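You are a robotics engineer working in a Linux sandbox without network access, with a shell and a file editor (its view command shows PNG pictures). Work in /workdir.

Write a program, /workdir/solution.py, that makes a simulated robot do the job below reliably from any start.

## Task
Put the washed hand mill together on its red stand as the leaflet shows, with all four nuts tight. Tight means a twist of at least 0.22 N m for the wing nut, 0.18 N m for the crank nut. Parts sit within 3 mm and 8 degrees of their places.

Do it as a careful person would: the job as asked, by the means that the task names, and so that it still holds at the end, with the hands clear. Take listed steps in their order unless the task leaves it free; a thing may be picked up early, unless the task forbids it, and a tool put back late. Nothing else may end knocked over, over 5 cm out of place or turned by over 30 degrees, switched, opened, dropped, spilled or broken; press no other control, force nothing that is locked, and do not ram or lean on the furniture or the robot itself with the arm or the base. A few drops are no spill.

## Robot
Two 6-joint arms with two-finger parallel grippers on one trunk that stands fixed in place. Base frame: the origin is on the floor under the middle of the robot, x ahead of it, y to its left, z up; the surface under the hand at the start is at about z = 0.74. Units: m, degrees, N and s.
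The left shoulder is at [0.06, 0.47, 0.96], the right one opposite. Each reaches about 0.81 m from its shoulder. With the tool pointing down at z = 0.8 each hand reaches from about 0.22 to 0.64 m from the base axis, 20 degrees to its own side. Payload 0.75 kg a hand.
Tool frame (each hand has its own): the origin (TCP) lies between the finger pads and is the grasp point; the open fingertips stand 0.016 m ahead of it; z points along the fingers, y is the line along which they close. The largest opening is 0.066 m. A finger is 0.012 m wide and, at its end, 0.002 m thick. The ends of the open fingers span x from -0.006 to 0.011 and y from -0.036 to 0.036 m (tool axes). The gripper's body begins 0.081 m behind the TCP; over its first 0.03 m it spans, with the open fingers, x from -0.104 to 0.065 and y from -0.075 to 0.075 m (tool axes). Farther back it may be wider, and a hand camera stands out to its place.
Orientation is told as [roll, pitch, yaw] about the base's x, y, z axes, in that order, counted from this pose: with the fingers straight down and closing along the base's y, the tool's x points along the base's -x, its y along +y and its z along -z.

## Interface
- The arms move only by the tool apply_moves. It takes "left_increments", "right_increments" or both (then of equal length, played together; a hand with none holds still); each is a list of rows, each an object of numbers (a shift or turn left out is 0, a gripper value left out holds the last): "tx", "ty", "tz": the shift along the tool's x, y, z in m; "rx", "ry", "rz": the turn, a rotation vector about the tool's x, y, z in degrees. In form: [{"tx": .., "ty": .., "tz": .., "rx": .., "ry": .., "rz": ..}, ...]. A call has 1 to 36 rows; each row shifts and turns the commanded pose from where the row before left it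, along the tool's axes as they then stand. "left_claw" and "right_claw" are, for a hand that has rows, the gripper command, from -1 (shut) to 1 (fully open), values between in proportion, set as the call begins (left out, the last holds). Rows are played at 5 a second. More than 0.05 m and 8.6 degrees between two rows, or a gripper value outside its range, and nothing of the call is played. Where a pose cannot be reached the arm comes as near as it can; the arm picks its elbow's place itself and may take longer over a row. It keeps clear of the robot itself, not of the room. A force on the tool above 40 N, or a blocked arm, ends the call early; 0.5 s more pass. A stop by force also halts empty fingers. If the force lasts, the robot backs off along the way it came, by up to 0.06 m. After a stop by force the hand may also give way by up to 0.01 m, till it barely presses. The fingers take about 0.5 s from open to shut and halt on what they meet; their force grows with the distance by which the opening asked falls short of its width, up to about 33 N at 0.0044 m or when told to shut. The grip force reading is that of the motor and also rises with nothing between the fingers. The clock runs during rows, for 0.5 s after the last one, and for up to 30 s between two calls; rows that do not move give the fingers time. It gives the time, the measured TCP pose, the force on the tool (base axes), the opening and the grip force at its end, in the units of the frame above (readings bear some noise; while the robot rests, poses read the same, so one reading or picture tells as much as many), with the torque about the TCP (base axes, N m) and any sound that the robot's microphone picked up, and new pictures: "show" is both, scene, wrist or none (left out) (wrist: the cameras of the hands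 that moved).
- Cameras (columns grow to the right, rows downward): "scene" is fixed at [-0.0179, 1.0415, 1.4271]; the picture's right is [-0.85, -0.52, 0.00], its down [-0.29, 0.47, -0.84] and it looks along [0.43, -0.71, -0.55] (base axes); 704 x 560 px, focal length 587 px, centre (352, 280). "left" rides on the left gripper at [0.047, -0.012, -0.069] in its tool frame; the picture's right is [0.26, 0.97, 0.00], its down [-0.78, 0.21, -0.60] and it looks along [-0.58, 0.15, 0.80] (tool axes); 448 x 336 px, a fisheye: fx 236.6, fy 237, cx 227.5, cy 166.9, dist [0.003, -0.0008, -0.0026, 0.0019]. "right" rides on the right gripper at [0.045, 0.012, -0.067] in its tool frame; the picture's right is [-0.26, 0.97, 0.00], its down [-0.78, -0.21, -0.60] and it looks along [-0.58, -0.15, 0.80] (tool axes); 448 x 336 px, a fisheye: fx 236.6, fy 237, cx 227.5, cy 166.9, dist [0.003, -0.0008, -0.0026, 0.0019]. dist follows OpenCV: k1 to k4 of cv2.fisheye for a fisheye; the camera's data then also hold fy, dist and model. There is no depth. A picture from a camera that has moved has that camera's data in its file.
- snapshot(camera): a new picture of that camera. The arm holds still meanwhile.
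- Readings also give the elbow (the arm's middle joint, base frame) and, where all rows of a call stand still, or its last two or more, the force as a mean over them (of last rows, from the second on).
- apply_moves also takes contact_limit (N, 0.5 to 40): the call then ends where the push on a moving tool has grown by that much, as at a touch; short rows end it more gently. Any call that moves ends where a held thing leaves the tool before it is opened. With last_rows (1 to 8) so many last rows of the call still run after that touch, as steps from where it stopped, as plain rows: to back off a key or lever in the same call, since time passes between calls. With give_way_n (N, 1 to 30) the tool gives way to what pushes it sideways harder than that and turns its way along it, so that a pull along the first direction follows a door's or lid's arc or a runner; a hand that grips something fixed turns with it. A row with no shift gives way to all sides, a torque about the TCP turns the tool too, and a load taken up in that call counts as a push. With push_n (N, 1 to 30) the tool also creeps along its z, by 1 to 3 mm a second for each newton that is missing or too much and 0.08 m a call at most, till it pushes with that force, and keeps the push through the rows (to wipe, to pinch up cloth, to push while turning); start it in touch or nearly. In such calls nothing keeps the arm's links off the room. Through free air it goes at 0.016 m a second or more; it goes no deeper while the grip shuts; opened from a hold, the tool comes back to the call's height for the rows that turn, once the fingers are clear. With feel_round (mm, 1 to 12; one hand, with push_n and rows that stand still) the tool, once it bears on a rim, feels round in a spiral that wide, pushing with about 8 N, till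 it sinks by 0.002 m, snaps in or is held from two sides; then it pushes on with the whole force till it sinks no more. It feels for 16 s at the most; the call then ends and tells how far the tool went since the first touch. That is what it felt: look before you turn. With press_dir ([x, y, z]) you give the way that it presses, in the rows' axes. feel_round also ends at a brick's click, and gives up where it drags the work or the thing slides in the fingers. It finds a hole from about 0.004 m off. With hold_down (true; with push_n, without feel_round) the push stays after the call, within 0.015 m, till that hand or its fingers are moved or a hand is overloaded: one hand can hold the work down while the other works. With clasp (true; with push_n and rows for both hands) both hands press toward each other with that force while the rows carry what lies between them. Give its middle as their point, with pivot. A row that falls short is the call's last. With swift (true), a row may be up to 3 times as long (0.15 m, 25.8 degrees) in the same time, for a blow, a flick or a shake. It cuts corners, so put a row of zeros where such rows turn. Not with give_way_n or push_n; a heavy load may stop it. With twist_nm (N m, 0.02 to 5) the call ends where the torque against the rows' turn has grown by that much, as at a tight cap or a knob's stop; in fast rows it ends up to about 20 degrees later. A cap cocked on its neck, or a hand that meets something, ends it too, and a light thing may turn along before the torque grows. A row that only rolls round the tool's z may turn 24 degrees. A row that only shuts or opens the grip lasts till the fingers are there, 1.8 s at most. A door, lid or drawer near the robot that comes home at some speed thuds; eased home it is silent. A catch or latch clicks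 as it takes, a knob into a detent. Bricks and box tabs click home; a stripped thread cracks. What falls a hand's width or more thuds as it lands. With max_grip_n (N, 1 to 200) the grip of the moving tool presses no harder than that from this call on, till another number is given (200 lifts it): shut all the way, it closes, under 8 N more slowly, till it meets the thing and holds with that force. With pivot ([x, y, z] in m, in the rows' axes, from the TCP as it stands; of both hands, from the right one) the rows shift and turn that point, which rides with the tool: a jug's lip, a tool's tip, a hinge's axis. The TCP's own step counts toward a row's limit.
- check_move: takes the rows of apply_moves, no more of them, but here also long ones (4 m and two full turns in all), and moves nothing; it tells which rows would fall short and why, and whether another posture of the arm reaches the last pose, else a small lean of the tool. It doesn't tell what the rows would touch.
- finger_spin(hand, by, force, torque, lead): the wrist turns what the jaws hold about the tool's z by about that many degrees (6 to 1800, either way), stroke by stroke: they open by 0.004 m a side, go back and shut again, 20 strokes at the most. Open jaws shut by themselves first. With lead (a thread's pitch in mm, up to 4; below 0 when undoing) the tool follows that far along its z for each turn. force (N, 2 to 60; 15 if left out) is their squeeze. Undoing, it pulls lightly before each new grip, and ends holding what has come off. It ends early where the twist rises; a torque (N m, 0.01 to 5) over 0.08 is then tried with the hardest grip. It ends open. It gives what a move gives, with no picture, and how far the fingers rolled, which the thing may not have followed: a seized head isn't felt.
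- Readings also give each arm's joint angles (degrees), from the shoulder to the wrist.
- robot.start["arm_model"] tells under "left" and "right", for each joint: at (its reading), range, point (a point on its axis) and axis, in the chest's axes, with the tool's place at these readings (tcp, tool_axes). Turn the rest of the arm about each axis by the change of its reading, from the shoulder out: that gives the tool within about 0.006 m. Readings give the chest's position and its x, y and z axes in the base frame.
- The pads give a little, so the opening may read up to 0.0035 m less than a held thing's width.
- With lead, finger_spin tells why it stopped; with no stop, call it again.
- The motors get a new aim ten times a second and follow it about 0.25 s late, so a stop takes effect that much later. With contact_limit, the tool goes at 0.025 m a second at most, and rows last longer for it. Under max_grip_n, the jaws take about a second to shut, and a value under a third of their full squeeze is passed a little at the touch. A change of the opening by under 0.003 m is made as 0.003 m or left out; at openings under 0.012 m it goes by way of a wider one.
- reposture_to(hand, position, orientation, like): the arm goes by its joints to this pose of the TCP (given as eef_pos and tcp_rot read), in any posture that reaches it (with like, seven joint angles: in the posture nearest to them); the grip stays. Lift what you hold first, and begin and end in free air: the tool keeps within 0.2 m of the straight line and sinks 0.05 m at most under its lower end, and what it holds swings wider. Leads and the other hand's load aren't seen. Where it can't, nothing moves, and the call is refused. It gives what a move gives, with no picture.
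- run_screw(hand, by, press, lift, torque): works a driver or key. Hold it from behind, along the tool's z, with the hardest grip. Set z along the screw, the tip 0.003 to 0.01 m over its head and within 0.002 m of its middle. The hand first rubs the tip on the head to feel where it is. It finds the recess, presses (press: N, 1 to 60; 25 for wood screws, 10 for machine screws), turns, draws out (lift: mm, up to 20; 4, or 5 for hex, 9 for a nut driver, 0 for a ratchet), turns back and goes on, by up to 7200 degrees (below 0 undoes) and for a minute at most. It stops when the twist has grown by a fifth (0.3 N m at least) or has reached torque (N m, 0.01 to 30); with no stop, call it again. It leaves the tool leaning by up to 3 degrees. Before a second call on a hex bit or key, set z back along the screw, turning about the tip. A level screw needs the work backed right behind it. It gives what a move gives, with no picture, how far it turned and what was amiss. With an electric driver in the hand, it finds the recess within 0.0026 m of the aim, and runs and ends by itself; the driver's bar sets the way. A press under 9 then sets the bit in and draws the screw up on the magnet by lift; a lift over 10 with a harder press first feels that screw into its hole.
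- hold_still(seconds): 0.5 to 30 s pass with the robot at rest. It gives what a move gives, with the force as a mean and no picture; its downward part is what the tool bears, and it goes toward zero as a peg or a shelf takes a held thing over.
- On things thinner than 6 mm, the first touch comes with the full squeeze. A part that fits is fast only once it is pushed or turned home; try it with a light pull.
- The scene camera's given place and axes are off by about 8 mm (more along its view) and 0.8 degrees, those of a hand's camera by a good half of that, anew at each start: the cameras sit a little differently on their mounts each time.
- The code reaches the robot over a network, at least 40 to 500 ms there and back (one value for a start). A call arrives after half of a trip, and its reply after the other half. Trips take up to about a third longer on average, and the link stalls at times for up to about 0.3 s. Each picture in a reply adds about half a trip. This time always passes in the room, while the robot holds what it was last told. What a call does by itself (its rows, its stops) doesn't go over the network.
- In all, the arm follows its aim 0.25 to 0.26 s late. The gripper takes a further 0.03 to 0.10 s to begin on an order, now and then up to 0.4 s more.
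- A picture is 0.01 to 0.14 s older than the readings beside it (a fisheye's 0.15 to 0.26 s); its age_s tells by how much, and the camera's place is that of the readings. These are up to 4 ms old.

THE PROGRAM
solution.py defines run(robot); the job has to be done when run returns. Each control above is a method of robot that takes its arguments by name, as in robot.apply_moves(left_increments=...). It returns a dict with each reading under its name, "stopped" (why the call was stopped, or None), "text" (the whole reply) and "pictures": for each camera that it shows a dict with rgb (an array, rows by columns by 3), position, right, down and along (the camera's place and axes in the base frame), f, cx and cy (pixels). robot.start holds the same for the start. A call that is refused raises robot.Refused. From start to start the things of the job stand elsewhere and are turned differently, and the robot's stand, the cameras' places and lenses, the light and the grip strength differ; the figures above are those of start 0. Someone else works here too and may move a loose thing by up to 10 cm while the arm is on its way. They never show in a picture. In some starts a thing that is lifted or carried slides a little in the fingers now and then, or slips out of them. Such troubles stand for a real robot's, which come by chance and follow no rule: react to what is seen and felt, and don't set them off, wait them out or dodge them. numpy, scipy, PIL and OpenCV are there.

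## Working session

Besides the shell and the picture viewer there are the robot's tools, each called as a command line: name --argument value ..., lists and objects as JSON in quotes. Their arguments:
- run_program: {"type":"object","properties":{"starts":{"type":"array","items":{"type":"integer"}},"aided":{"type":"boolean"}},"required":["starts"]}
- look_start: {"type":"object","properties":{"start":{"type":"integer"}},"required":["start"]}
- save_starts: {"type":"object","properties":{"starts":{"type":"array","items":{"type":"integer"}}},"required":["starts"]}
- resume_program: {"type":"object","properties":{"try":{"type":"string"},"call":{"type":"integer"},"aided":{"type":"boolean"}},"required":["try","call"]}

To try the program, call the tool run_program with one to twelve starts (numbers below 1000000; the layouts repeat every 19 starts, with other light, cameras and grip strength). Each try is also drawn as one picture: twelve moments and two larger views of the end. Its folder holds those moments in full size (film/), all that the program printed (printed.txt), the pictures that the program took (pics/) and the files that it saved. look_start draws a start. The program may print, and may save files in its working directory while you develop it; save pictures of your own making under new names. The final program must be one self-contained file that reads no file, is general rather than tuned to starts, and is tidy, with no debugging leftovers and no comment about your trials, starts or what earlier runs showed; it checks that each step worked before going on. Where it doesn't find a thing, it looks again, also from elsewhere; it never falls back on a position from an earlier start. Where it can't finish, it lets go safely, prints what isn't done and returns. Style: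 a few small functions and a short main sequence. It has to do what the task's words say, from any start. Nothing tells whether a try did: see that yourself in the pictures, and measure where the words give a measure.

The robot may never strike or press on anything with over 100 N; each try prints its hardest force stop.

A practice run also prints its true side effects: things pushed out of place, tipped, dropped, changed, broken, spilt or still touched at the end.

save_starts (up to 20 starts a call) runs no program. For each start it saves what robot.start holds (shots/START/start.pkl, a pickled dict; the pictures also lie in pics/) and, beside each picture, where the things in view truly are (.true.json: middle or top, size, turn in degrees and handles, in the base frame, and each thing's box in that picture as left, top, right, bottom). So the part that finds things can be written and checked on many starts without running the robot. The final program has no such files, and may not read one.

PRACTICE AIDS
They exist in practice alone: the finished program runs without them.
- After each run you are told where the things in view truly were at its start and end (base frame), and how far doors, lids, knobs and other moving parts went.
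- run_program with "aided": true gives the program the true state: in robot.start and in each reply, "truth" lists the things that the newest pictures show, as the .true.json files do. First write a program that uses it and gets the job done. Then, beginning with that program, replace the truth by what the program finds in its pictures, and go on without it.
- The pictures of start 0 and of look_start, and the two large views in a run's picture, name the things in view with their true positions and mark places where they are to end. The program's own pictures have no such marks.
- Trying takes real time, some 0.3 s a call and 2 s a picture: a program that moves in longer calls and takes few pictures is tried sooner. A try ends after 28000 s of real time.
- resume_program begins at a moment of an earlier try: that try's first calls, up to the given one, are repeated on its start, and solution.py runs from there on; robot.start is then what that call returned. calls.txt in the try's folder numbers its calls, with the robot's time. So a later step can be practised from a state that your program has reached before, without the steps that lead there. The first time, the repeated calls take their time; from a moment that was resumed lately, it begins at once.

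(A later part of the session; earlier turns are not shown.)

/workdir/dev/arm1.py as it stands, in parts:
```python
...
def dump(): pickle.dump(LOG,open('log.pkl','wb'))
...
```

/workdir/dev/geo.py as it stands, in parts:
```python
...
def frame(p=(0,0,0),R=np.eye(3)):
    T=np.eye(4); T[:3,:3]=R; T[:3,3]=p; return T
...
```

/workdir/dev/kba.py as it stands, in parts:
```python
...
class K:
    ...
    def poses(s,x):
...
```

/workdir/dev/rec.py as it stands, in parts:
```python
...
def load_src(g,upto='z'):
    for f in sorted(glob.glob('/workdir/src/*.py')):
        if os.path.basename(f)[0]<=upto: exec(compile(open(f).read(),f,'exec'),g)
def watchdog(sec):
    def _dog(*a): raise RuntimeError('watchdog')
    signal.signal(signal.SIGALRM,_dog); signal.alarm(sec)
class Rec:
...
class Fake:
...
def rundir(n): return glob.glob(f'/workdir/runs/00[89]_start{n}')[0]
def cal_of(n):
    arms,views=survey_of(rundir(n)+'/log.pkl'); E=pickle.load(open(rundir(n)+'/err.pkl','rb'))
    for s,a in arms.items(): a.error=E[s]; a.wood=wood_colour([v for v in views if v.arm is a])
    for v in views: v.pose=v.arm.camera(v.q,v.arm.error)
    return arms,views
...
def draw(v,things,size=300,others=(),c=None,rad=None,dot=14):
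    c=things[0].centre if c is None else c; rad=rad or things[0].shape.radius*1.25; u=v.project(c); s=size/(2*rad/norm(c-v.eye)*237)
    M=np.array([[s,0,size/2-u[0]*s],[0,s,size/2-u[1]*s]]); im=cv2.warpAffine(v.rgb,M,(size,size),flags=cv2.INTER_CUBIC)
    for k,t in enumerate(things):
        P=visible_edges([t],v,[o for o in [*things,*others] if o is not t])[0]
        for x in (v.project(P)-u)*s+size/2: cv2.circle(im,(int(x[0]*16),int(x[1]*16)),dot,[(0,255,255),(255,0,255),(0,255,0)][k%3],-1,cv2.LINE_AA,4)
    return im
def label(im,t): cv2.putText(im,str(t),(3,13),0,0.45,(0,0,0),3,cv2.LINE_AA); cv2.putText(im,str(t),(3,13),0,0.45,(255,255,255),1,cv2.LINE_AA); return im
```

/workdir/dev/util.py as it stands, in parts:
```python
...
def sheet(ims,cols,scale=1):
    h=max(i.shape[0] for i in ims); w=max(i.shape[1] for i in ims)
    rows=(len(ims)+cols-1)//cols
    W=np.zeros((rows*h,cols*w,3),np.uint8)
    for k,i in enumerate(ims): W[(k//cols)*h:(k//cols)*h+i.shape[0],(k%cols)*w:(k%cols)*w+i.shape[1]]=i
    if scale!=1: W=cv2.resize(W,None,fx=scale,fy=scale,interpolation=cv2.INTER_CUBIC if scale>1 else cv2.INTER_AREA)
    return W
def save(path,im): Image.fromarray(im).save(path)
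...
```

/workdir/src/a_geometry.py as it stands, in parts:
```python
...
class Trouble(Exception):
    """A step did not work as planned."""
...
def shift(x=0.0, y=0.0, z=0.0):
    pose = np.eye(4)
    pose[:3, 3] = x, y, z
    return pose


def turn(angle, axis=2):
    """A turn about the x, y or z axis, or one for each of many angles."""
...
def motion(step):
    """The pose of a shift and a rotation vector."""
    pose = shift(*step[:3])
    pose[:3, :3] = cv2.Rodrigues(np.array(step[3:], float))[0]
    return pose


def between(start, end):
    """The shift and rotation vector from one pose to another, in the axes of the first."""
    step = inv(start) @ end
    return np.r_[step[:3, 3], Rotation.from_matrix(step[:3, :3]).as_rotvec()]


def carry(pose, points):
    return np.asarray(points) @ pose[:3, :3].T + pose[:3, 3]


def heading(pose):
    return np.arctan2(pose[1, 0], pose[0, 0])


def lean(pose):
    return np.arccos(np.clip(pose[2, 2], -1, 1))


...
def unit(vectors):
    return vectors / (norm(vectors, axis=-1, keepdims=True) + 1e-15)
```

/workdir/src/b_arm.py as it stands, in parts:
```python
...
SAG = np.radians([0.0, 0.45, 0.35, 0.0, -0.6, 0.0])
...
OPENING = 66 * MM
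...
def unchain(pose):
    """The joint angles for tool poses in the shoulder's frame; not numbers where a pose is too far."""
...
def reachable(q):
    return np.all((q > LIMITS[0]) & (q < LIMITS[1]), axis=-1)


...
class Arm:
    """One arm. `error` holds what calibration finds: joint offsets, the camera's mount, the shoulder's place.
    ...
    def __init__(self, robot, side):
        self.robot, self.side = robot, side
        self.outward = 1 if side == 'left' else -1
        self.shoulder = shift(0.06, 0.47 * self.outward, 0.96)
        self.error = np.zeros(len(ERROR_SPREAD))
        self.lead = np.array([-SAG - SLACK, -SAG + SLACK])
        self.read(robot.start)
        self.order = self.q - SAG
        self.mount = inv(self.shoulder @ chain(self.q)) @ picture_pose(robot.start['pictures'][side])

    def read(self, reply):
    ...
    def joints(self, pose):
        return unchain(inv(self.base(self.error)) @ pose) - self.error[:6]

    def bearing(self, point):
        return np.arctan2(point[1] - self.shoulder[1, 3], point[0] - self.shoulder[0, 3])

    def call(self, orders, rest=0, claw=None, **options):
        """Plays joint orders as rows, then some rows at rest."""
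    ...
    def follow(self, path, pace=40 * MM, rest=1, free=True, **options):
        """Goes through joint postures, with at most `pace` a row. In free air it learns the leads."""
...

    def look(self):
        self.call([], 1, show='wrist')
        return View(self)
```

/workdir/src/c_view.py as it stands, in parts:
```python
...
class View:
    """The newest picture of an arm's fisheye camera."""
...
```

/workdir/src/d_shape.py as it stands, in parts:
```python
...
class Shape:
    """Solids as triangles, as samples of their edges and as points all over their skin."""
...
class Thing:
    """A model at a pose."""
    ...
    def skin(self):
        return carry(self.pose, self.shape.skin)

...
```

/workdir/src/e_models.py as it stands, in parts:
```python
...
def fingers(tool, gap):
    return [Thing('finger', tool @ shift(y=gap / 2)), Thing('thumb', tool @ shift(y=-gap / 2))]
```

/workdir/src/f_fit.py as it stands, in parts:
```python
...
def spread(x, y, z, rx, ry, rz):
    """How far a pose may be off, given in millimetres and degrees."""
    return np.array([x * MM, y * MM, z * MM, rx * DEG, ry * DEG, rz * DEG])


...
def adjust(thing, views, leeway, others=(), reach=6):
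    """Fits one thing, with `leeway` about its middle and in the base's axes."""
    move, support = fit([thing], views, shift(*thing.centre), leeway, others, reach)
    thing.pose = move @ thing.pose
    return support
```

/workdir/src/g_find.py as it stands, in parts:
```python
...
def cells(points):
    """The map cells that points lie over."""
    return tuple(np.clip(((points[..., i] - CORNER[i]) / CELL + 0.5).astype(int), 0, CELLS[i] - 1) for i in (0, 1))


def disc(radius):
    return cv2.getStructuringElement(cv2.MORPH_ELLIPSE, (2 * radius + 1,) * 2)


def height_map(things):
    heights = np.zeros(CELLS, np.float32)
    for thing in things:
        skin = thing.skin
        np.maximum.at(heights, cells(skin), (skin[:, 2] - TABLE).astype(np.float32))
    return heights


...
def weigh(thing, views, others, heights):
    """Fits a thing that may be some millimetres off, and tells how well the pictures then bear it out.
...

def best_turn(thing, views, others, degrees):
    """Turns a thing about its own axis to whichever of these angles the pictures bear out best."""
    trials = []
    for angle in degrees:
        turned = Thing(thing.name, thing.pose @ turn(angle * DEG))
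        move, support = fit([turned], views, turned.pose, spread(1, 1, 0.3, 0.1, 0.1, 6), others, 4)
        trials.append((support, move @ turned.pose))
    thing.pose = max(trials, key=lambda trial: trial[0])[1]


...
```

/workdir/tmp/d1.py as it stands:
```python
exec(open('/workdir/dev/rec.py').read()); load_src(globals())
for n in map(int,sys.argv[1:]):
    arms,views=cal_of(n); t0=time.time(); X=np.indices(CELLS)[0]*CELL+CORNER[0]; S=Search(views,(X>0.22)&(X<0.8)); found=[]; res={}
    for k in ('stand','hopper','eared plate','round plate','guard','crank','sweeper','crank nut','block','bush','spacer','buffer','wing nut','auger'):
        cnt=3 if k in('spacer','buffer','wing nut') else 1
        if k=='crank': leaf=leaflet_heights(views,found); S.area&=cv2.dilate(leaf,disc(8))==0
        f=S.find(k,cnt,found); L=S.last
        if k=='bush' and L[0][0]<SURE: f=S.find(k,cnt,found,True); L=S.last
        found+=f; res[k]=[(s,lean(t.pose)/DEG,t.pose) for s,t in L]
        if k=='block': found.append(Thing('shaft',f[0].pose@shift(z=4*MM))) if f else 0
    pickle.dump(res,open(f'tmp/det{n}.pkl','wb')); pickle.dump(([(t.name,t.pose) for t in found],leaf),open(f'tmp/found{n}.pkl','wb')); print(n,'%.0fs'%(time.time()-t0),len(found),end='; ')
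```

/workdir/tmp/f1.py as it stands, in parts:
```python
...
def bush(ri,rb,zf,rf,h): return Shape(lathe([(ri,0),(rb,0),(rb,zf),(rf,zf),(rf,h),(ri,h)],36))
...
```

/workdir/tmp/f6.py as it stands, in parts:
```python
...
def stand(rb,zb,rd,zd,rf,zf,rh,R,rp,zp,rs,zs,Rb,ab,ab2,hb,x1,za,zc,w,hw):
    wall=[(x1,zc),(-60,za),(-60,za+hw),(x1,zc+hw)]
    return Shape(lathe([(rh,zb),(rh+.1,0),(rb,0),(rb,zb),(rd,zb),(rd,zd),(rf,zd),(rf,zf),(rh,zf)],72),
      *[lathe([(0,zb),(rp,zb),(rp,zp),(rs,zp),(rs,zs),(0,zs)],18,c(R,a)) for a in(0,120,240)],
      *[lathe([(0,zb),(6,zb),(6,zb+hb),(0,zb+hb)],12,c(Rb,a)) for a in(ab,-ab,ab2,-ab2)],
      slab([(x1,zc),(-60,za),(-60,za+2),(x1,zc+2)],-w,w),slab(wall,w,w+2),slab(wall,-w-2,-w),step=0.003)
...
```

View /workdir/tmp/a.png

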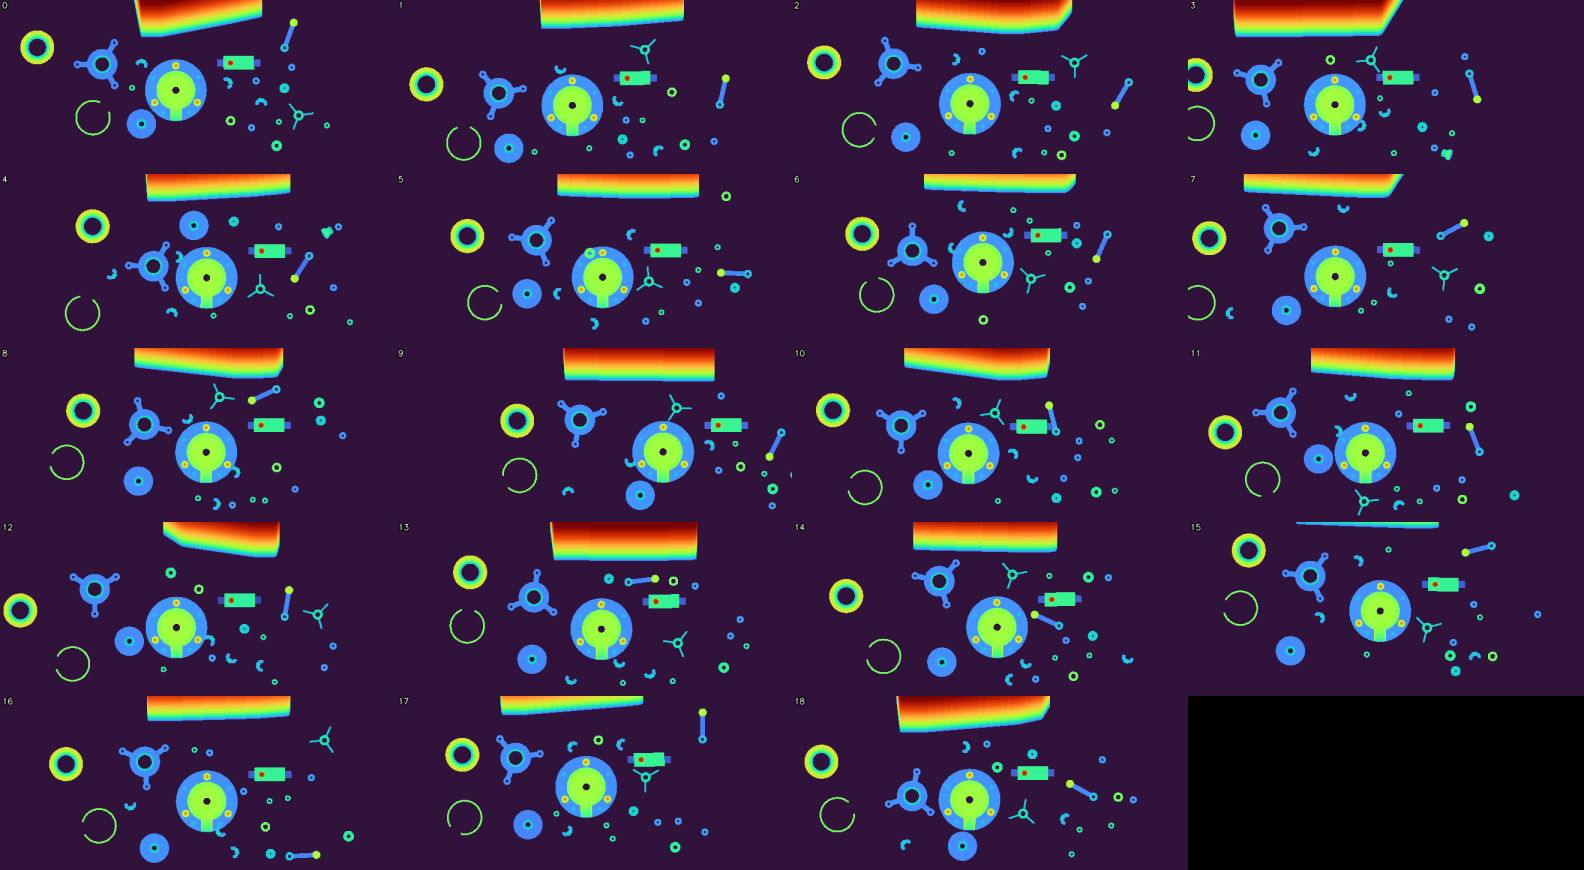

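```bash
cd /workdir
sed -i "s/'buffer','wing nut','auger'):/'buffer','auger','wing nut'):/" tmp/d1.py; python3 tmp/d1.py 7 5 4
cat > src/h_plan.py <<'E'


# ---------------------------------------------------------------- planning

TIP = 16 * MM
BODY = Shape(box(-20, 20, 75, -100, -81), box(20, 65, 24, -100, -66), box(-104, -20, 24, -145, -95),
             box(-35, 35, 40, -200, -100), step=11 * MM).skin
FINGER_TIP = SHAPES['finger'].skin[SHAPES['finger'].skin[:, 2] > -8 * MM]
FINGER_ROOT = SHAPES['finger'].skin[SHAPES['finger'].skin[:, 2] <= -8 * MM][::5]
FOREARM_SIDES = np.array([(0.036 * np.cos(a), 0.036 * np.sin(a), -z) for a in np.arange(10) * 36 * DEG
                          for z in np.arange(-0.02, 0.3, 0.02)])


def both(points, gap):
    """Points of one finger, on both fingers at this opening."""
    points = points + (0, gap / 2, 0)
    return np.vstack([points, points * (1, -1, 1)])


def spots(poses, points):
    return points.astype(np.float32) @ poses[:, :3, :3].astype(np.float32).swapaxes(1, 2) + poses[:, None, :3, 3].astype(np.float32)


class Terrain:
    """The heights of what stands on the table, widened by several margins."""
    MARGINS = {0: 0.0, 1: 1.5 * MM, 2: 3.5 * MM, 4: 6.5 * MM, 7: 12 * MM, 11: 20 * MM}

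    def __init__(self, things, leaflet):
        heights = np.maximum(height_map(things), leaflet)
        heights = np.where(heights > 0, heights + TABLE, 0).astype(np.float32)
        self.layers = [(cv2.dilate(heights, disc(radius)), margin) for radius, margin in self.MARGINS.items()]

    def room(self, points):
        """For each set of points, its distance from the things, up to 25 mm."""
        over, room = cells(points), np.full(len(points), 25 * MM)
        for layer, margin in self.layers:
            room = np.minimum(room, np.maximum((points[..., 2] - layer[over]).min(1), margin))
        return room

    def arm_room(self, arm, q, points):
        """The same for the forearm and for points that ride with the tool, with the table counted in."""
        tools = arm.tool(q)
        forearms = tools @ shift(z=-HAND) @ turn(-q[:, 5]) @ turn(-q[:, 4], 1)
        points = np.hstack([spots(tools, points), spots(forearms, FOREARM_SIDES)])
        return np.minimum(self.room(points), points[..., 2].min(1) - TABLE)


def strain(q):
    """How awkward postures are: near a joint's limit, or stretched; infinite where they cannot be taken."""
    margin = np.minimum(q - LIMITS[0], LIMITS[1] - q) / DEG
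    cost = (np.clip(1 - margin / (10, 10, 22, 25, 15, 25), 0, 1) ** 2).sum(-1) * 2 + (q[..., 5] / np.pi) ** 2 * 0.2
    return np.where(margin.min(-1) > 1, cost, np.inf)


def slant(tools):
    """The angle between the fingers and straight down."""
    return np.arccos(np.clip(-tools[..., 2, 2], -1, 1))


def route(arm, goal, terrain, load=np.zeros((0, 3))):
    """Postures that lead to the goal, rising as far as needed to pass over everything with a load's points."""
    points = np.vstack([BODY[::2], both(FINGER_ROOT[::2], arm.gap), both(FINGER_TIP[::4], arm.gap), load])

    def risk(a, b):
        ends = spots(arm.tool(np.linspace(a, b, 5)), points[::20])
        count = int(norm(np.diff(ends, axis=0), axis=2).max() * 4 / (12 * MM)) + 2
        room = terrain.arm_room(arm, np.linspace(a, b, count), points)
        return (np.clip(1 - room / (20 * MM), 0, 1) ** 2).sum() + 100 * (room < 3 * MM).sum()

    def ways_up(q):
        tool = arm.tool(q)
        back = -unit((tool[:3, 3] - arm.shoulder[:3, 3]) * (1, 1, 0))
        for rise in np.arange(0, 0.34, 0.04):
            ways = arm.joints(np.array([shift(*(rise * UP + b * back)) @ tool for b in np.arange(0, rise + 0.01, 0.02)]))
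            if reachable(ways).any() and tool[2, 3] + rise < 1.15:
                way = ways[reachable(ways).argmax()]
                yield (rise + risk(q, way), way) if rise else (0.0, q)

    best, pairs = (np.inf, []), itertools.product([*ways_up(arm.q)] or [(0.0, arm.q)], [*ways_up(goal)] or [(0.0, goal)])
    for cost, a, b in sorted(((up + down, a, b) for (up, a), (down, b) in pairs), key=lambda pair: pair[0]):
        if cost < best[0]:
            best = min(best, (cost + risk(a, b), [a, b, goal]), key=lambda way: way[0])
    if best[0] > 100:
        raise Trouble('there is no free way for the arm')
    return [q for q, last in zip(best[1], [arm.q, *best[1]]) if abs(q - last).max() > 1e-6]


class Grip:
    """A way to pinch a part, in its own frame: where, how wide it is there, how far the fingertips reach past that
    point, from which sides, and how far the gripped wall slopes."""

    def __init__(self, z, width, past=5, sides=range(0, 360, 15), radius=0, slope=0):
        self.width, self.sides = width * MM, np.radians(sides)
        self.point, self.pinch = shift(0, radius * MM, z * MM) @ turn(-slope * DEG, 0), shift(2.5 * MM, 0, TIP - past * MM)
        self.rolls = (0, np.pi) if radius else (0,)

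    def tools(self, tilts):
        """The tool's poses in the part's frame. A tilted fingertip is drawn back so that its corner stays clear."""
        return np.array([turn(side) @ self.point @ turn(np.pi + tilt, 1) @ turn(roll) @ inv(self.pinch)
                         @ shift(z=-min(2.5 * MM * abs(np.sin(2 * tilt)), 1.5 * MM))
                         for side in self.sides for tilt in tilts for roll in self.rolls])


GRIPS = {
    'bush': Grip(24.5, 34), 'shaft': Grip(122, 16, 8, range(0, 360, 60)), 'sweeper': Grip(18, 32, 5, range(30, 390, 60)),
    'round plate': Grip(13.5, 31.2), 'auger': Grip(31, 34, 8), 'spacer': Grip(18, 18, 8), 'eared plate': Grip(13.5, 58),
    'guard': Grip(34, 4, 6, range(135, 410, 15), 56), 'hopper': Grip(62, 3, 7, radius=51.3, slope=21.6),
    'buffer': Grip(5.5, 22, 4), 'wing nut': Grip(6.5, 16.8, 4.5, (0, 180)), 'crank nut': Grip(12.5, 31.4),
    'crank': Grip(7.5, 26, 5, (-30, -15, 0, 15, 30, 150, 165, 180, 195, 210)),
}
WING_TIPS = Grip(18, 38.6, 5, (90, 270))


def posture_costs(arm, tools, gap, terrain, tip_terrain):
    """How good these poses are to open or close the fingers in; infinite where the hand would strike something."""
    q = arm.joints(tools)
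    tips = spots(tools, both(FINGER_TIP, gap))
    tip_room = np.where(tips[..., 2].min(1) > TABLE - 0.5 * MM, tip_terrain.room(tips), 0)
    room = terrain.arm_room(arm, q, np.vstack([BODY, both(FINGER_ROOT, gap)]))
    cost = np.clip(1 - tip_room / (6 * MM), 0, 1) ** 2 + 1.5 * np.clip(1 - room / (12 * MM), 0, 1) ** 2
    return np.where((tip_room > 0.5 * MM) & (room > 2.5 * MM), cost, np.inf)


def reach_costs(arm, tools, rise):
    """How awkward it is to come straight down to these poses from so far above."""
    cost = np.maximum(strain(arm.joints(tools)), 0.5 * strain(arm.joints(shift(z=rise) @ tools)))
    return np.where(slant(tools) < 52 * DEG, cost + (slant(tools) / (35 * DEG)) ** 2, np.inf)


def plan_transfer(arm, thing, grip, goals, goal_costs, rise, things, leaflet):
    """The cheapest way for one arm to take a thing to one of the goals: its cost, the tool's pose in the thing's
    frame, the opening to take it with, and the goal."""
    others = Terrain([other for other in things if other is not thing], leaflet)
    everything = Terrain(things, leaflet)
    holds = grip.tools(np.arange(-176, 177, 8) * DEG if lean(thing.pose) > 30 * DEG else np.arange(-40, 41, 8) * DEG)
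    holds = holds[abs((thing.pose @ holds)[:, 2, 1]) < np.sin(30 * DEG)]
    costs = reach_costs(arm, thing.pose @ holds, LIFTS.get(thing.name, 30 * MM))
    holds, costs = holds[np.isfinite(costs)], costs[np.isfinite(costs)]
    if not len(holds):
        return np.inf, None, None, None
    gaps = np.minimum(grip.width + np.array([18, 12, 7]) * MM, OPENING)
    crowding = np.array([posture_costs(arm, thing.pose @ holds, gap, everything, others) + 0.3 * k for k, gap in enumerate(gaps)])
    costs = costs + crowding.min(0) + 3 * ((thing.pose @ holds)[:, 2, 1] ** 2 if grip is not GRIPS['hopper'] else 0)
    some = np.argsort(costs)[:min(np.isfinite(costs).sum(), 200000 // len(goals))]
    bounds = (costs[some, None] + goal_costs + reach_costs(arm, goals @ holds[some, None], rise)).ravel()
    best, order = (np.inf, None, None, None), np.argsort(bounds)[:np.isfinite(bounds).sum()]
    for batch in np.array_split(order, len(order) // 150 + 1)[:60]:
        if not len(batch) or bounds[batch[0]] > best[0]:
            break
        hold, goal = some[batch // len(goals)], batch % len(goals)
        total = bounds[batch] + posture_costs(arm, goals[goal] @ holds[hold], min(grip.width + 5 * MM, OPENING), others, others)
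        k = total.argmin()
        if total[k] < best[0]:
            best = total[k], holds[hold[k]], gaps[crowding[:, hold[k]].argmin()], goals[goal[k]]
    return best


LIFTS = {'shaft': 45 * MM}
E
cat > tmp/p1.py <<'E'
exec(open('/workdir/dev/rec.py').read()); load_src(globals())
np.set_printoptions(precision=0,suppress=True,linewidth=220)
print(len(BODY),len(FINGER_TIP),len(FINGER_ROOT))
STEPS=[('bush',32,50,None,6),('shaft',34,60,None,0),('sweeper',52,186,None,48),('round plate',75,197,None,32),('auger',93,197,None,8),('guard',44,197,None,20)]+[('spacer',60,114,a,8) for a in(0,120,240)]+[('eared plate',86,197,None,16)]+[('buffer',93,114,a,4) for a in(0,120,240)]+[('wing nut',113,114,a,0) for a in(0,120,240)]+[('hopper',93,197,None,4),('crank',173,197,None,0),('crank nut',196,197,None,0)]
for n in map(int,sys.argv[1:]):
    rb=Fake(pickle.load(open(f'shots/{n}/start.pkl','rb'))); arms=[Arm(rb,s) for s in('left','right')]
    F,leaf=pickle.load(open(f'tmp/found{n}.pkl','rb')); things=[Thing(*f) for f in F]; stand=things[0]; done=[]; print('start',n,end=': '); t0=time.time()
    for name,seat,entry,post,drop in STEPS:
        th=next((t for t in things if t.name==name and t not in done),None)
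        if th is None: continue
        S=stand.pose@(np.eye(4) if post is None else turn(post*DEG)@shift(POST*MM))@shift(z=seat*MM)
        yaws={'shaft':range(30,390,60),'sweeper':range(30,390,60),'round plate':range(30,390,60),'auger':range(30,390,60),'guard':[0],'eared plate':[0,120,240],'crank':[-90]}.get(name,range(0,360,15))
        G=[(shift(z=d*MM)@S@turn(y*DEG),d/15) for y in yaws for d in range(0,drop+1,4 if drop>6 else 2)]; goals=np.array([g for g,c in G]); gc=np.array([c for g,c in G])
        P=[plan_transfer(a,th,GRIPS[name],goals,gc,(entry-seat+10)*MM,things,leaf) for a in arms]; k=int(P[1][0]<P[0][0]); c,hold,gap,goal=P[k]
        if np.isfinite(c): print(name[:3],'LR'[k],'%.1f'%c,'t%d'%(slant(goal@hold)/DEG),'d%d'%round((goal[2,3]-S[2,3])/MM),end=' | ')
        else: print(name[:3],'--',end=' | '); goal=S
        th.pose=goal.copy(); th.pose[2,3]=S[2,3] if 'nut' not in name else S[2,3]-0.011; done.append(th)
    print('%.0fs'%(time.time()-t0))
E
python3 tmp/p1.py 0 3 9 13
```

```text
7 17s 19; 5 15s 21; 4 21s 21; 2200 435 310
start 0: bus L 0.5 t7 d4 | sha L 1.0 t23 d0 | swe -- | rou L 1.3 t23 d0 | aug L 0.0 t0 d0 | gua L 1.9 t15 d16 | spa -- | spa L 1.3 t23 d0 | spa L 0.3 t0 d0 | ear L 1.0 t23 d0 | buf L 0.3 t0 d4 | buf -- | buf L 2.2 t31 d4 | win -- | win -- | win -- | hop L 0.8 t21 d0 | cra -- | cra -- | 6s
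start 3: bus -- | sha L 0.0 t0 d0 | swe L 2.5 t15 d20 | rou L 1.3 t23 d0 | aug L 0.0 t0 d0 | gua L 1.9 t16 d16 | spa L 0.3 t0 d0 | spa L 0.3 t0 d0 | spa L 0.4 t7 d0 | ear L 1.0 t23 d0 | buf L 0.3 t0 d4 | buf L 0.8 t15 d4 | buf -- | win -- | win -- | win -- | hop L 0.8 t21 d0 | cra -- | cra L 0.0 t0 d0 | 6s
start 9: bus R 0.4 t7 d4 | sha R 0.1 t7 d0 | swe R 4.4 t39 d4 | rou R 1.2 t23 d0 | aug R 0.4 t15 d0 | gua L 2.3 t23 d16 | spa R 1.6 t23 d4 | spa R 1.0 t15 d0 | spa R 0.4 t0 d0 | ear L 1.2 t23 d0 | buf R 1.3 t15 d2 | buf R 0.8 t15 d4 | buf R 1.0 t15 d4 | win -- | win -- | win -- | hop L 0.8 t21 d0 | cra R 0.2 t7 d0 | cra R 0.3 t7 d0 | 6s
start 13: bus -- | sha L 1.8 t31 d0 | swe L 2.7 t31 d12 | rou L 1.3 t23 d0 | aug -- | gua L 1.9 t15 d16 | spa -- | spa L 0.4 t0 d0 | spa L 0.5 t7 d0 | ear L 1.0 t23 d0 | buf -- | buf -- | buf R 1.2 t24 d4 | win -- | win -- | win -- | hop L 0.8 t21 d0 | cra -- | cra -- | 5s
```

```bash
cd /workdir && python3 - <<'E'
s=open('src/b_arm.py').read()
s=s.replace('''    def look(self):''','''    def glide(self, pose, pace=6 * MM, **options):
        """Goes to a pose along a straight line."""
        here = self.tool()
        step = between(here, pose)
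        count = int(max(norm(step[:3]) / (10 * MM), norm(step[3:]) / (6 * DEG))) + 1
        path = self.joints(np.array([here @ motion(step * (k + 1) / count) for k in range(count)]))
        if not reachable(path).all():
            raise Trouble(f'the {self.side} arm cannot reach that far')
        self.follow(path, pace, **options)

    def settle(self, pose, level, upright, point=np.zeros(3), tries=6):
        """Goes to a pose until a point that rides with the tool is within these distances of its place."""
        for _ in range(tries):
            miss = carry(self.tool(), point) - carry(pose, point)
            if norm(miss[:2]) < level and abs(miss[2]) < upright:
                return
            self.glide(pose)

    def open(self, gap, **options):
        self.call([], 2, claw=min(2 * gap / OPENING - 1, 1), **options)

    def look(self):''')
s=s.replace("        self.lead = np.array([-SAG","        self.load = self.hold = None\n        self.lead = np.array([-SAG")
open('src/b_arm.py','w').write(s)
s=open('src/h_plan.py').read()
s=s.replace("min(grip.width + 5 * MM, OPENING)","grip.release")
s=s.replace("        self.rolls = ","        self.release = np.clip(self.width + 6 * MM, 14 * MM, OPENING)\n        self.rolls = ")
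open('src/h_plan.py','w').write(s)
E
cat > src/i_bench.py <<'E'


# ---------------------------------------------------------------- looking, taking and putting down

def posture(arm, bearing, reach, height, out=0, side=0, roll=0):
    """Joint angles for a hand held over the table; degrees count toward the arm's own side."""
    return unchain(turn(bearing * DEG * arm.outward) @ shift(reach, 0, height - arm.shoulder[2, 3])
                   @ turn(side * DEG * arm.outward, 0) @ turn(np.pi - out * DEG, 1) @ turn(roll * DEG * arm.outward))


def parking(arm):
    return posture(arm, 30, 0.3, 1.05)


class Bench:
    """The two arms and all that is known about the table. `mill` lists the stand and what is already on it."""

    def __init__(self, robot):
        self.arms = [Arm(robot, 'right'), Arm(robot, 'left')]
        self.things, self.mill, self.views = [], [], []
        self.leaflet = np.zeros(CELLS, np.float32)

    def others(self, *things):
        return [other for other in self.things if other not in things]

    def near(self, thing):
        return [other for other in self.others(thing)
                if norm(other.centre - thing.centre) < other.shape.radius + thing.shape.radius + 0.1]

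    def move(self, arm, q, **options):
        """Takes an arm, and what it holds, over everything to a posture."""
        load = carry(inv(arm.hold), arm.load.shape.skin[::len(arm.load.shape.skin) // 700]) if arm.load else np.zeros((0, 3))
        path = route(arm, q, Terrain(self.others(arm.load), self.leaflet), load)
        arm.follow(path, 25 * MM if arm.load else 40 * MM, **{'rest': 2, **options})

    def travel(self, arm, pose, **options):
        """The same to a pose of the tool, once the other arm is out of the way."""
        for other in self.arms:
            if other is not arm and abs(other.q - parking(other)).max() > 6 * DEG:
                self.move(other, parking(other))
        self.move(arm, arm.joints(pose), **options)

    def peek(self, point, radius, count, arm=None):
        """Takes pictures of a place from several sides."""
        arm = arm or min(self.arms, key=lambda arm: norm(arm.shoulder[:3, 3] - point))
        poses = np.array([shift(*point) @ turn(side) @ turn(np.pi - tilt, 1) @ turn(roll - side) @ shift(-8 * MM, 0, -away)
                          for away in 50 * MM + np.array([1.2, 2, 3]) * max(radius, 20 * MM)
                          for side in arm.bearing(point) + np.arange(-90, 181, 45) * DEG
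                          for tilt in np.array([4, 18, 32, 46]) * DEG for roll in np.arange(0, 360, 45) * DEG])
        costs = strain(arm.joints(poses)) + slant(poses) ** 2 + 8 * norm(poses[:, :3, 3] - point, axis=1)
        poses, costs = poses[np.isfinite(costs)], costs[np.isfinite(costs)]
        hand = np.vstack([BODY[::3], both(FINGER_ROOT[::3], OPENING), both(FINGER_TIP[::6], OPENING)])
        costs[Terrain(self.things, self.leaflet).arm_room(arm, arm.joints(poses), hand) < 15 * MM] = np.inf
        sights, views = unit((poses @ arm.mount)[:, :3, 3] - point), []
        while len(views) < count and np.isfinite(costs).any():
            k = np.argmin(costs + 0.15 * abs(arm.joints(poses) - arm.q).max(1))
            self.travel(arm, poses[k], claw=1, rest=3, show='wrist')
            views.append(View(arm))
            costs = costs + 4 * np.clip(1 - norm(sights - sights[k], axis=1) / 0.7, 0, 1)
        return views

    def measure(self, thing, arm=None, count=2):
        """Fixes the pose of a loose thing from close by."""
        views, others = self.peek(thing.centre, thing.shape.radius, count, arm), self.near(thing)
        if thing.name in ('sweeper', 'round plate', 'auger', 'shaft') and lean(thing.pose) < 10 * DEG:
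            adjust(thing, views, spread(2, 2, 1, 0.1, 0.1, 5), others)
            if thing.name != 'sweeper':
                best_turn(thing, views, others, range(0, 60, 12))
        if weigh(thing, views, others, height_map(others)) < LIKELY:
            raise Lost(thing)

    def see_load(self, arm, grip, leeway):
        """Looks how a thing lies in the fingers."""
        view, thing = arm.look(), arm.load
        tool = arm.tool(view.q)
        thing.pose = tool @ inv(arm.hold)
        move, support = fit([thing], [view], tool @ grip.pinch, leeway, self.near(thing))
        thing.pose = move @ thing.pose
        arm.hold = inv(thing.pose) @ tool
        return view, support

    def take(self, arm, thing, grip, hold, gap):
        """Pinches a thing with the tool at `hold` in its frame, and lifts it."""
        pose = thing.pose @ hold
        rise = max(thing.skin[:, 2].max() - carry(pose, TIP * UP)[2], 0) if thing.name != 'crank' else 12 * MM
        self.travel(arm, shift(z=rise + 12 * MM) @ pose, claw=1)
        view = arm.look()
        move, support = fit([thing], [view], shift(*thing.centre), spread(1, 1, 0.1, 0.1, 0.1, 1), self.near(thing))
        if support < 0.3:
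            raise Lost(thing)
        thing.pose = move @ thing.pose
        pose = thing.pose @ hold
        arm.open(gap)
        arm.settle(shift(z=rise + 5 * MM) @ pose, 1.5 * MM, 2 * MM, TIP * UP)
        arm.glide(shift(z=1 * MM) @ pose)
        arm.settle(pose, 1.2 * MM, 1.0 * MM, TIP * UP)
        arm.call([], 3, claw=-1, max_grip_n=SQUEEZE.get(thing.name, 200))
        if not -5 * MM < arm.gap - grip.width < 3 * MM or arm.gap < 0.5 * MM:
            arm.open(gap)
            arm.glide(shift(z=rise + 12 * MM) @ arm.tool())
            raise Lost(thing)
        middle = carry(inv(arm.tool()) @ pose, grip.pinch[:3, 3])[1] * arm.tool()[:3, 1] * (1, 1, 0)
        arm.load, arm.hold = thing, inv(shift(*-middle) @ thing.pose) @ arm.tool()
        self.see_load(arm, grip, spread(1, 0.5, 0.3, 1, 0.5, 3))
        arm.glide(shift(z=LIFTS.get(thing.name, 30 * MM)) @ arm.tool())
        self.see_load(arm, grip, spread(0.5, 0.3, 0.3, 1, 2, 1))

    def let_go(self, arm, grip, rise):
        arm.open(grip.release)
        arm.load = None
        arm.glide(shift(z=rise) @ arm.tool(), 10 * MM)


class Lost(Trouble):
    def __init__(self, thing):
        super().__init__(f'the {thing.name} is not where it was')
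        self.thing = thing


SQUEEZE = {'buffer': 8}
E
cat > dev/harness.py <<'E'
exec(open('/workdir/dev/rec.py').read()); load_src(globals())
np.set_printoptions(precision=2,suppress=True,linewidth=200,formatter={'float':lambda x:'%.2f'%x})
import re,traceback
START=int(re.search(r'start(\d+)',os.getcwd()).group(1)) if 'start' in os.getcwd() else 0
ROBOT=None; SHOTS=[]
def six(v): return np.r_[v[:3]/MM,v[3:]/DEG]
def say(*a): print(f'[{ROBOT.n if ROBOT else 0}]',*a,flush=True)
def checkpoint(bench,tag,**extra):
    st=dict(things=[(t.name,t.pose) for t in bench.things],mill=[bench.things.index(t) for t in bench.mill],leaflet=bench.leaflet,extra=extra,
      arms=[dict(error=a.error,lead=a.lead,order=a.order,mount=a.mount,wood=a.wood,hold=a.hold,load=bench.things.index(a.load) if a.load else None) for a in bench.arms])
    pickle.dump(st,open(f'ck_{ROBOT.n}.pkl','wb')); say('checkpoint',tag)
def dev_bench(robot,ck=None,dog=3000):
    global ROBOT; watchdog(dog); ROBOT=robot=Rec(robot)
    if ck:
        st=pickle.load(open(ck,'rb')); robot.n=int(re.search(r'ck_(\d+)',ck).group(1)); s0=pickle.load(open(f'/workdir/shots/{START}/start.pkl','rb'))
        robot.start={**robot.start,'pictures':s0['pictures']}; b=Bench(robot); b.things=[Thing(*t) for t in st['things']]; b.mill=[b.things[i] for i in st['mill']]; b.leaflet=st['leaflet']; b.extra=st['extra']
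        for a,d in zip(b.arms,st['arms']): a.__dict__.update(d); a.load=None if d['load'] is None else b.things[d['load']]
        return b
    b=Bench(robot); E=pickle.load(open(rundir(START)+'/err.pkl','rb')); W=pickle.load(open('/workdir/tmp/woods.pkl','rb'))[START]
    for a in b.arms: a.error=E[a.side]; a.wood=W[a.side]
    F,b.leaflet=pickle.load(open(f'/workdir/tmp/found{START}.pkl','rb')); b.things=[Thing(*f) for f in F]; b.mill=b.things[:1]
    for a in b.arms: a.follow([parking(a)])
    return b
_fit=fit; VERBOSE=[True]
def fit(things,views,frame,leeway,others=(),reach=6):
    move,s=_fit(things,views,frame,leeway,others,reach); who=sys._getframe(1).f_code.co_name
    if VERBOSE[0] and who not in('best_turn',) and not(who=='adjust' and sys._getframe(2).f_code.co_name=='weigh' and reach==6):
        say('   fit',who,things[-1].name,len(views),'sup %.2f'%s,six(between(frame,move@frame)))
        T=[Thing(t.name,move@t.pose) for t in things]
        for v in views[:2]: SHOTS.append(label(draw(v,T,260,others,rad=min(max(T[0].shape.radius*1.3,0.022),0.09),dot=11),f'{ROBOT.n if ROBOT else 0} {who} {s:.2f}'))
    return move,s
def flush_shots(name='shots'):
    for k in range(0,len(SHOTS),24): save(f'{name}{k//24}.png',sheet(SHOTS[k:k+24],6))
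_glide=Arm.glide
def glide(self,pose,*a,**k):
    h=self.tool(); _glide(self,pose,*a,**k); T=self.tool(); tip=lambda P:carry(P,TIP*UP)
    if VERBOSE[0]: say('   glide',(tip(pose)-tip(h))/MM,'miss',(tip(T)-tip(pose))/MM,'%.1fdeg'%(norm(between(T,pose)[3:])/DEG))
Arm.glide=glide
E
python3 - <<'E'
exec(open('/workdir/dev/rec.py').read()); load_src(globals())
pickle.dump({n:{s:a.wood for s,a in cal_of(n)[0].items()} for n in range(19)},open('/workdir/tmp/woods.pkl','wb'))
E
cat > solution.py <<'E'
exec(open('/workdir/dev/harness.py').read())
def first(b,name): return next(t for t in b.things if t.name==name and t not in b.mill)
def fitin(b,name,seat,yaws,entry,mouth,drop):
    th=first(b,name); grip=GRIPS[name]; b.measure(th)
    G=[(shift(z=d*MM)@seat@turn(y*DEG),d/15) for y in yaws for d in range(0,drop+1,2)]; goals=np.array([g for g,c in G]); gc=np.array([c for g,c in G])
    P=[plan_transfer(a,th,grip,goals,gc,(entry+10)*MM,b.things,b.leaflet) for a in b.arms]; k=int(P[1][0]<P[0][0]); c,hold,gap,goal=P[k]; arm=b.arms[k]
    say(name,arm.side,c,slant(goal@hold)/DEG,gap); b.take(arm,th,grip,hold,gap); say('gap',arm.gap,arm.reply[arm.side+'_grip_force'])
    at=lambda h:shift(z=seat[2,3]+h*MM-goal[2,3])@goal
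    b.travel(arm,at(entry+10)@arm.hold)
    for attempt in range(5):
        arm.settle(at(mouth+5)@arm.hold,1.5*MM,2*MM,inv(arm.hold)[:3,3])
        v,s=b.see_load(arm,grip,spread(0.5,0.3,0.3,1,2,1))
        mv,s=fit(b.mill,[v],seat,spread(1,1,0.3,0.1,0.1,0.2),[th]); 
        arm.settle(mv@at(mouth+3)@arm.hold,0.5*MM,1.5*MM,inv(arm.hold)[:3,3])
        arm.glide(mv@at(mouth-7)@arm.hold,3*MM,free=False)
        e=((arm.tool()@inv(arm.hold))[:3,3]-(mv@at(mouth-7))[:3,3])/MM; say('probe',e,arm.reply[arm.side+'_force'])
        if e[2]<4: break
    arm.glide(mv@goal@arm.hold,free=False); say('down',((arm.tool()@inv(arm.hold))[:3,3]-(mv@goal)[:3,3])/MM,arm.reply[arm.side+'_force'])
    th.pose=shift(z=seat[2,3]-goal[2,3])@goal; b.let_go(arm,grip,40*MM); b.mill.append(th)
    V=b.peek(th.centre,th.shape.radius,3,arm); adjust(th,V,spread(2,2,2,1,1,3),b.near(th)); say('placed',six(between(seat,th.pose))); checkpoint(b,name); return th
def run(robot):
    b=dev_bench(robot,dog=1500)
    try:
        st=b.mill[0]; V=b.peek(st.centre,0.08,3); adjust(st,V,spread(2,2,0.3,0.1,0.1,1),b.near(st))
        bush=fitin(b,'bush',st.pose@shift(z=32*MM),range(0,360,15),18,18,6)
        sh=fitin(b,'shaft',shift(*bush.pose[:2,3],st.pose[2,3]+34*MM)@turn(heading(st.pose)),range(30,390,60),26,26,0)
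    finally: flush_shots()
E
python3 dev/mock.py 0 2>&1 | tail -12
```

```text
[5]    fit adjust stand 3 sup 0.14 [-0.65 0.95 0.03 0.05 0.12 5.22]
[8]    fit adjust bush 2 sup 0.20 [-0.03 -0.33 1.01 0.00 -0.00 0.52]
Traceback (most recent call last):
  File "/workdir/dev/mock.py", line 19, in <module>
    os.chdir('/workdir/tmp'); g={}; exec(open('/workdir/solution.py').read(),g); m=Mock(int(sys.argv[1])); g['run'](m); print('calls',m.n,'pics',m.pics,'rows',m.rows)
                                                                                                           ~~~~~~~~^^^
  File "<string>", line 25, in run
  File "<string>", line 4, in fitin
  File "/workdir/src/i_bench.py", line 70, in measure
    raise Lost(thing)
Lost: the bush is not where it was
```

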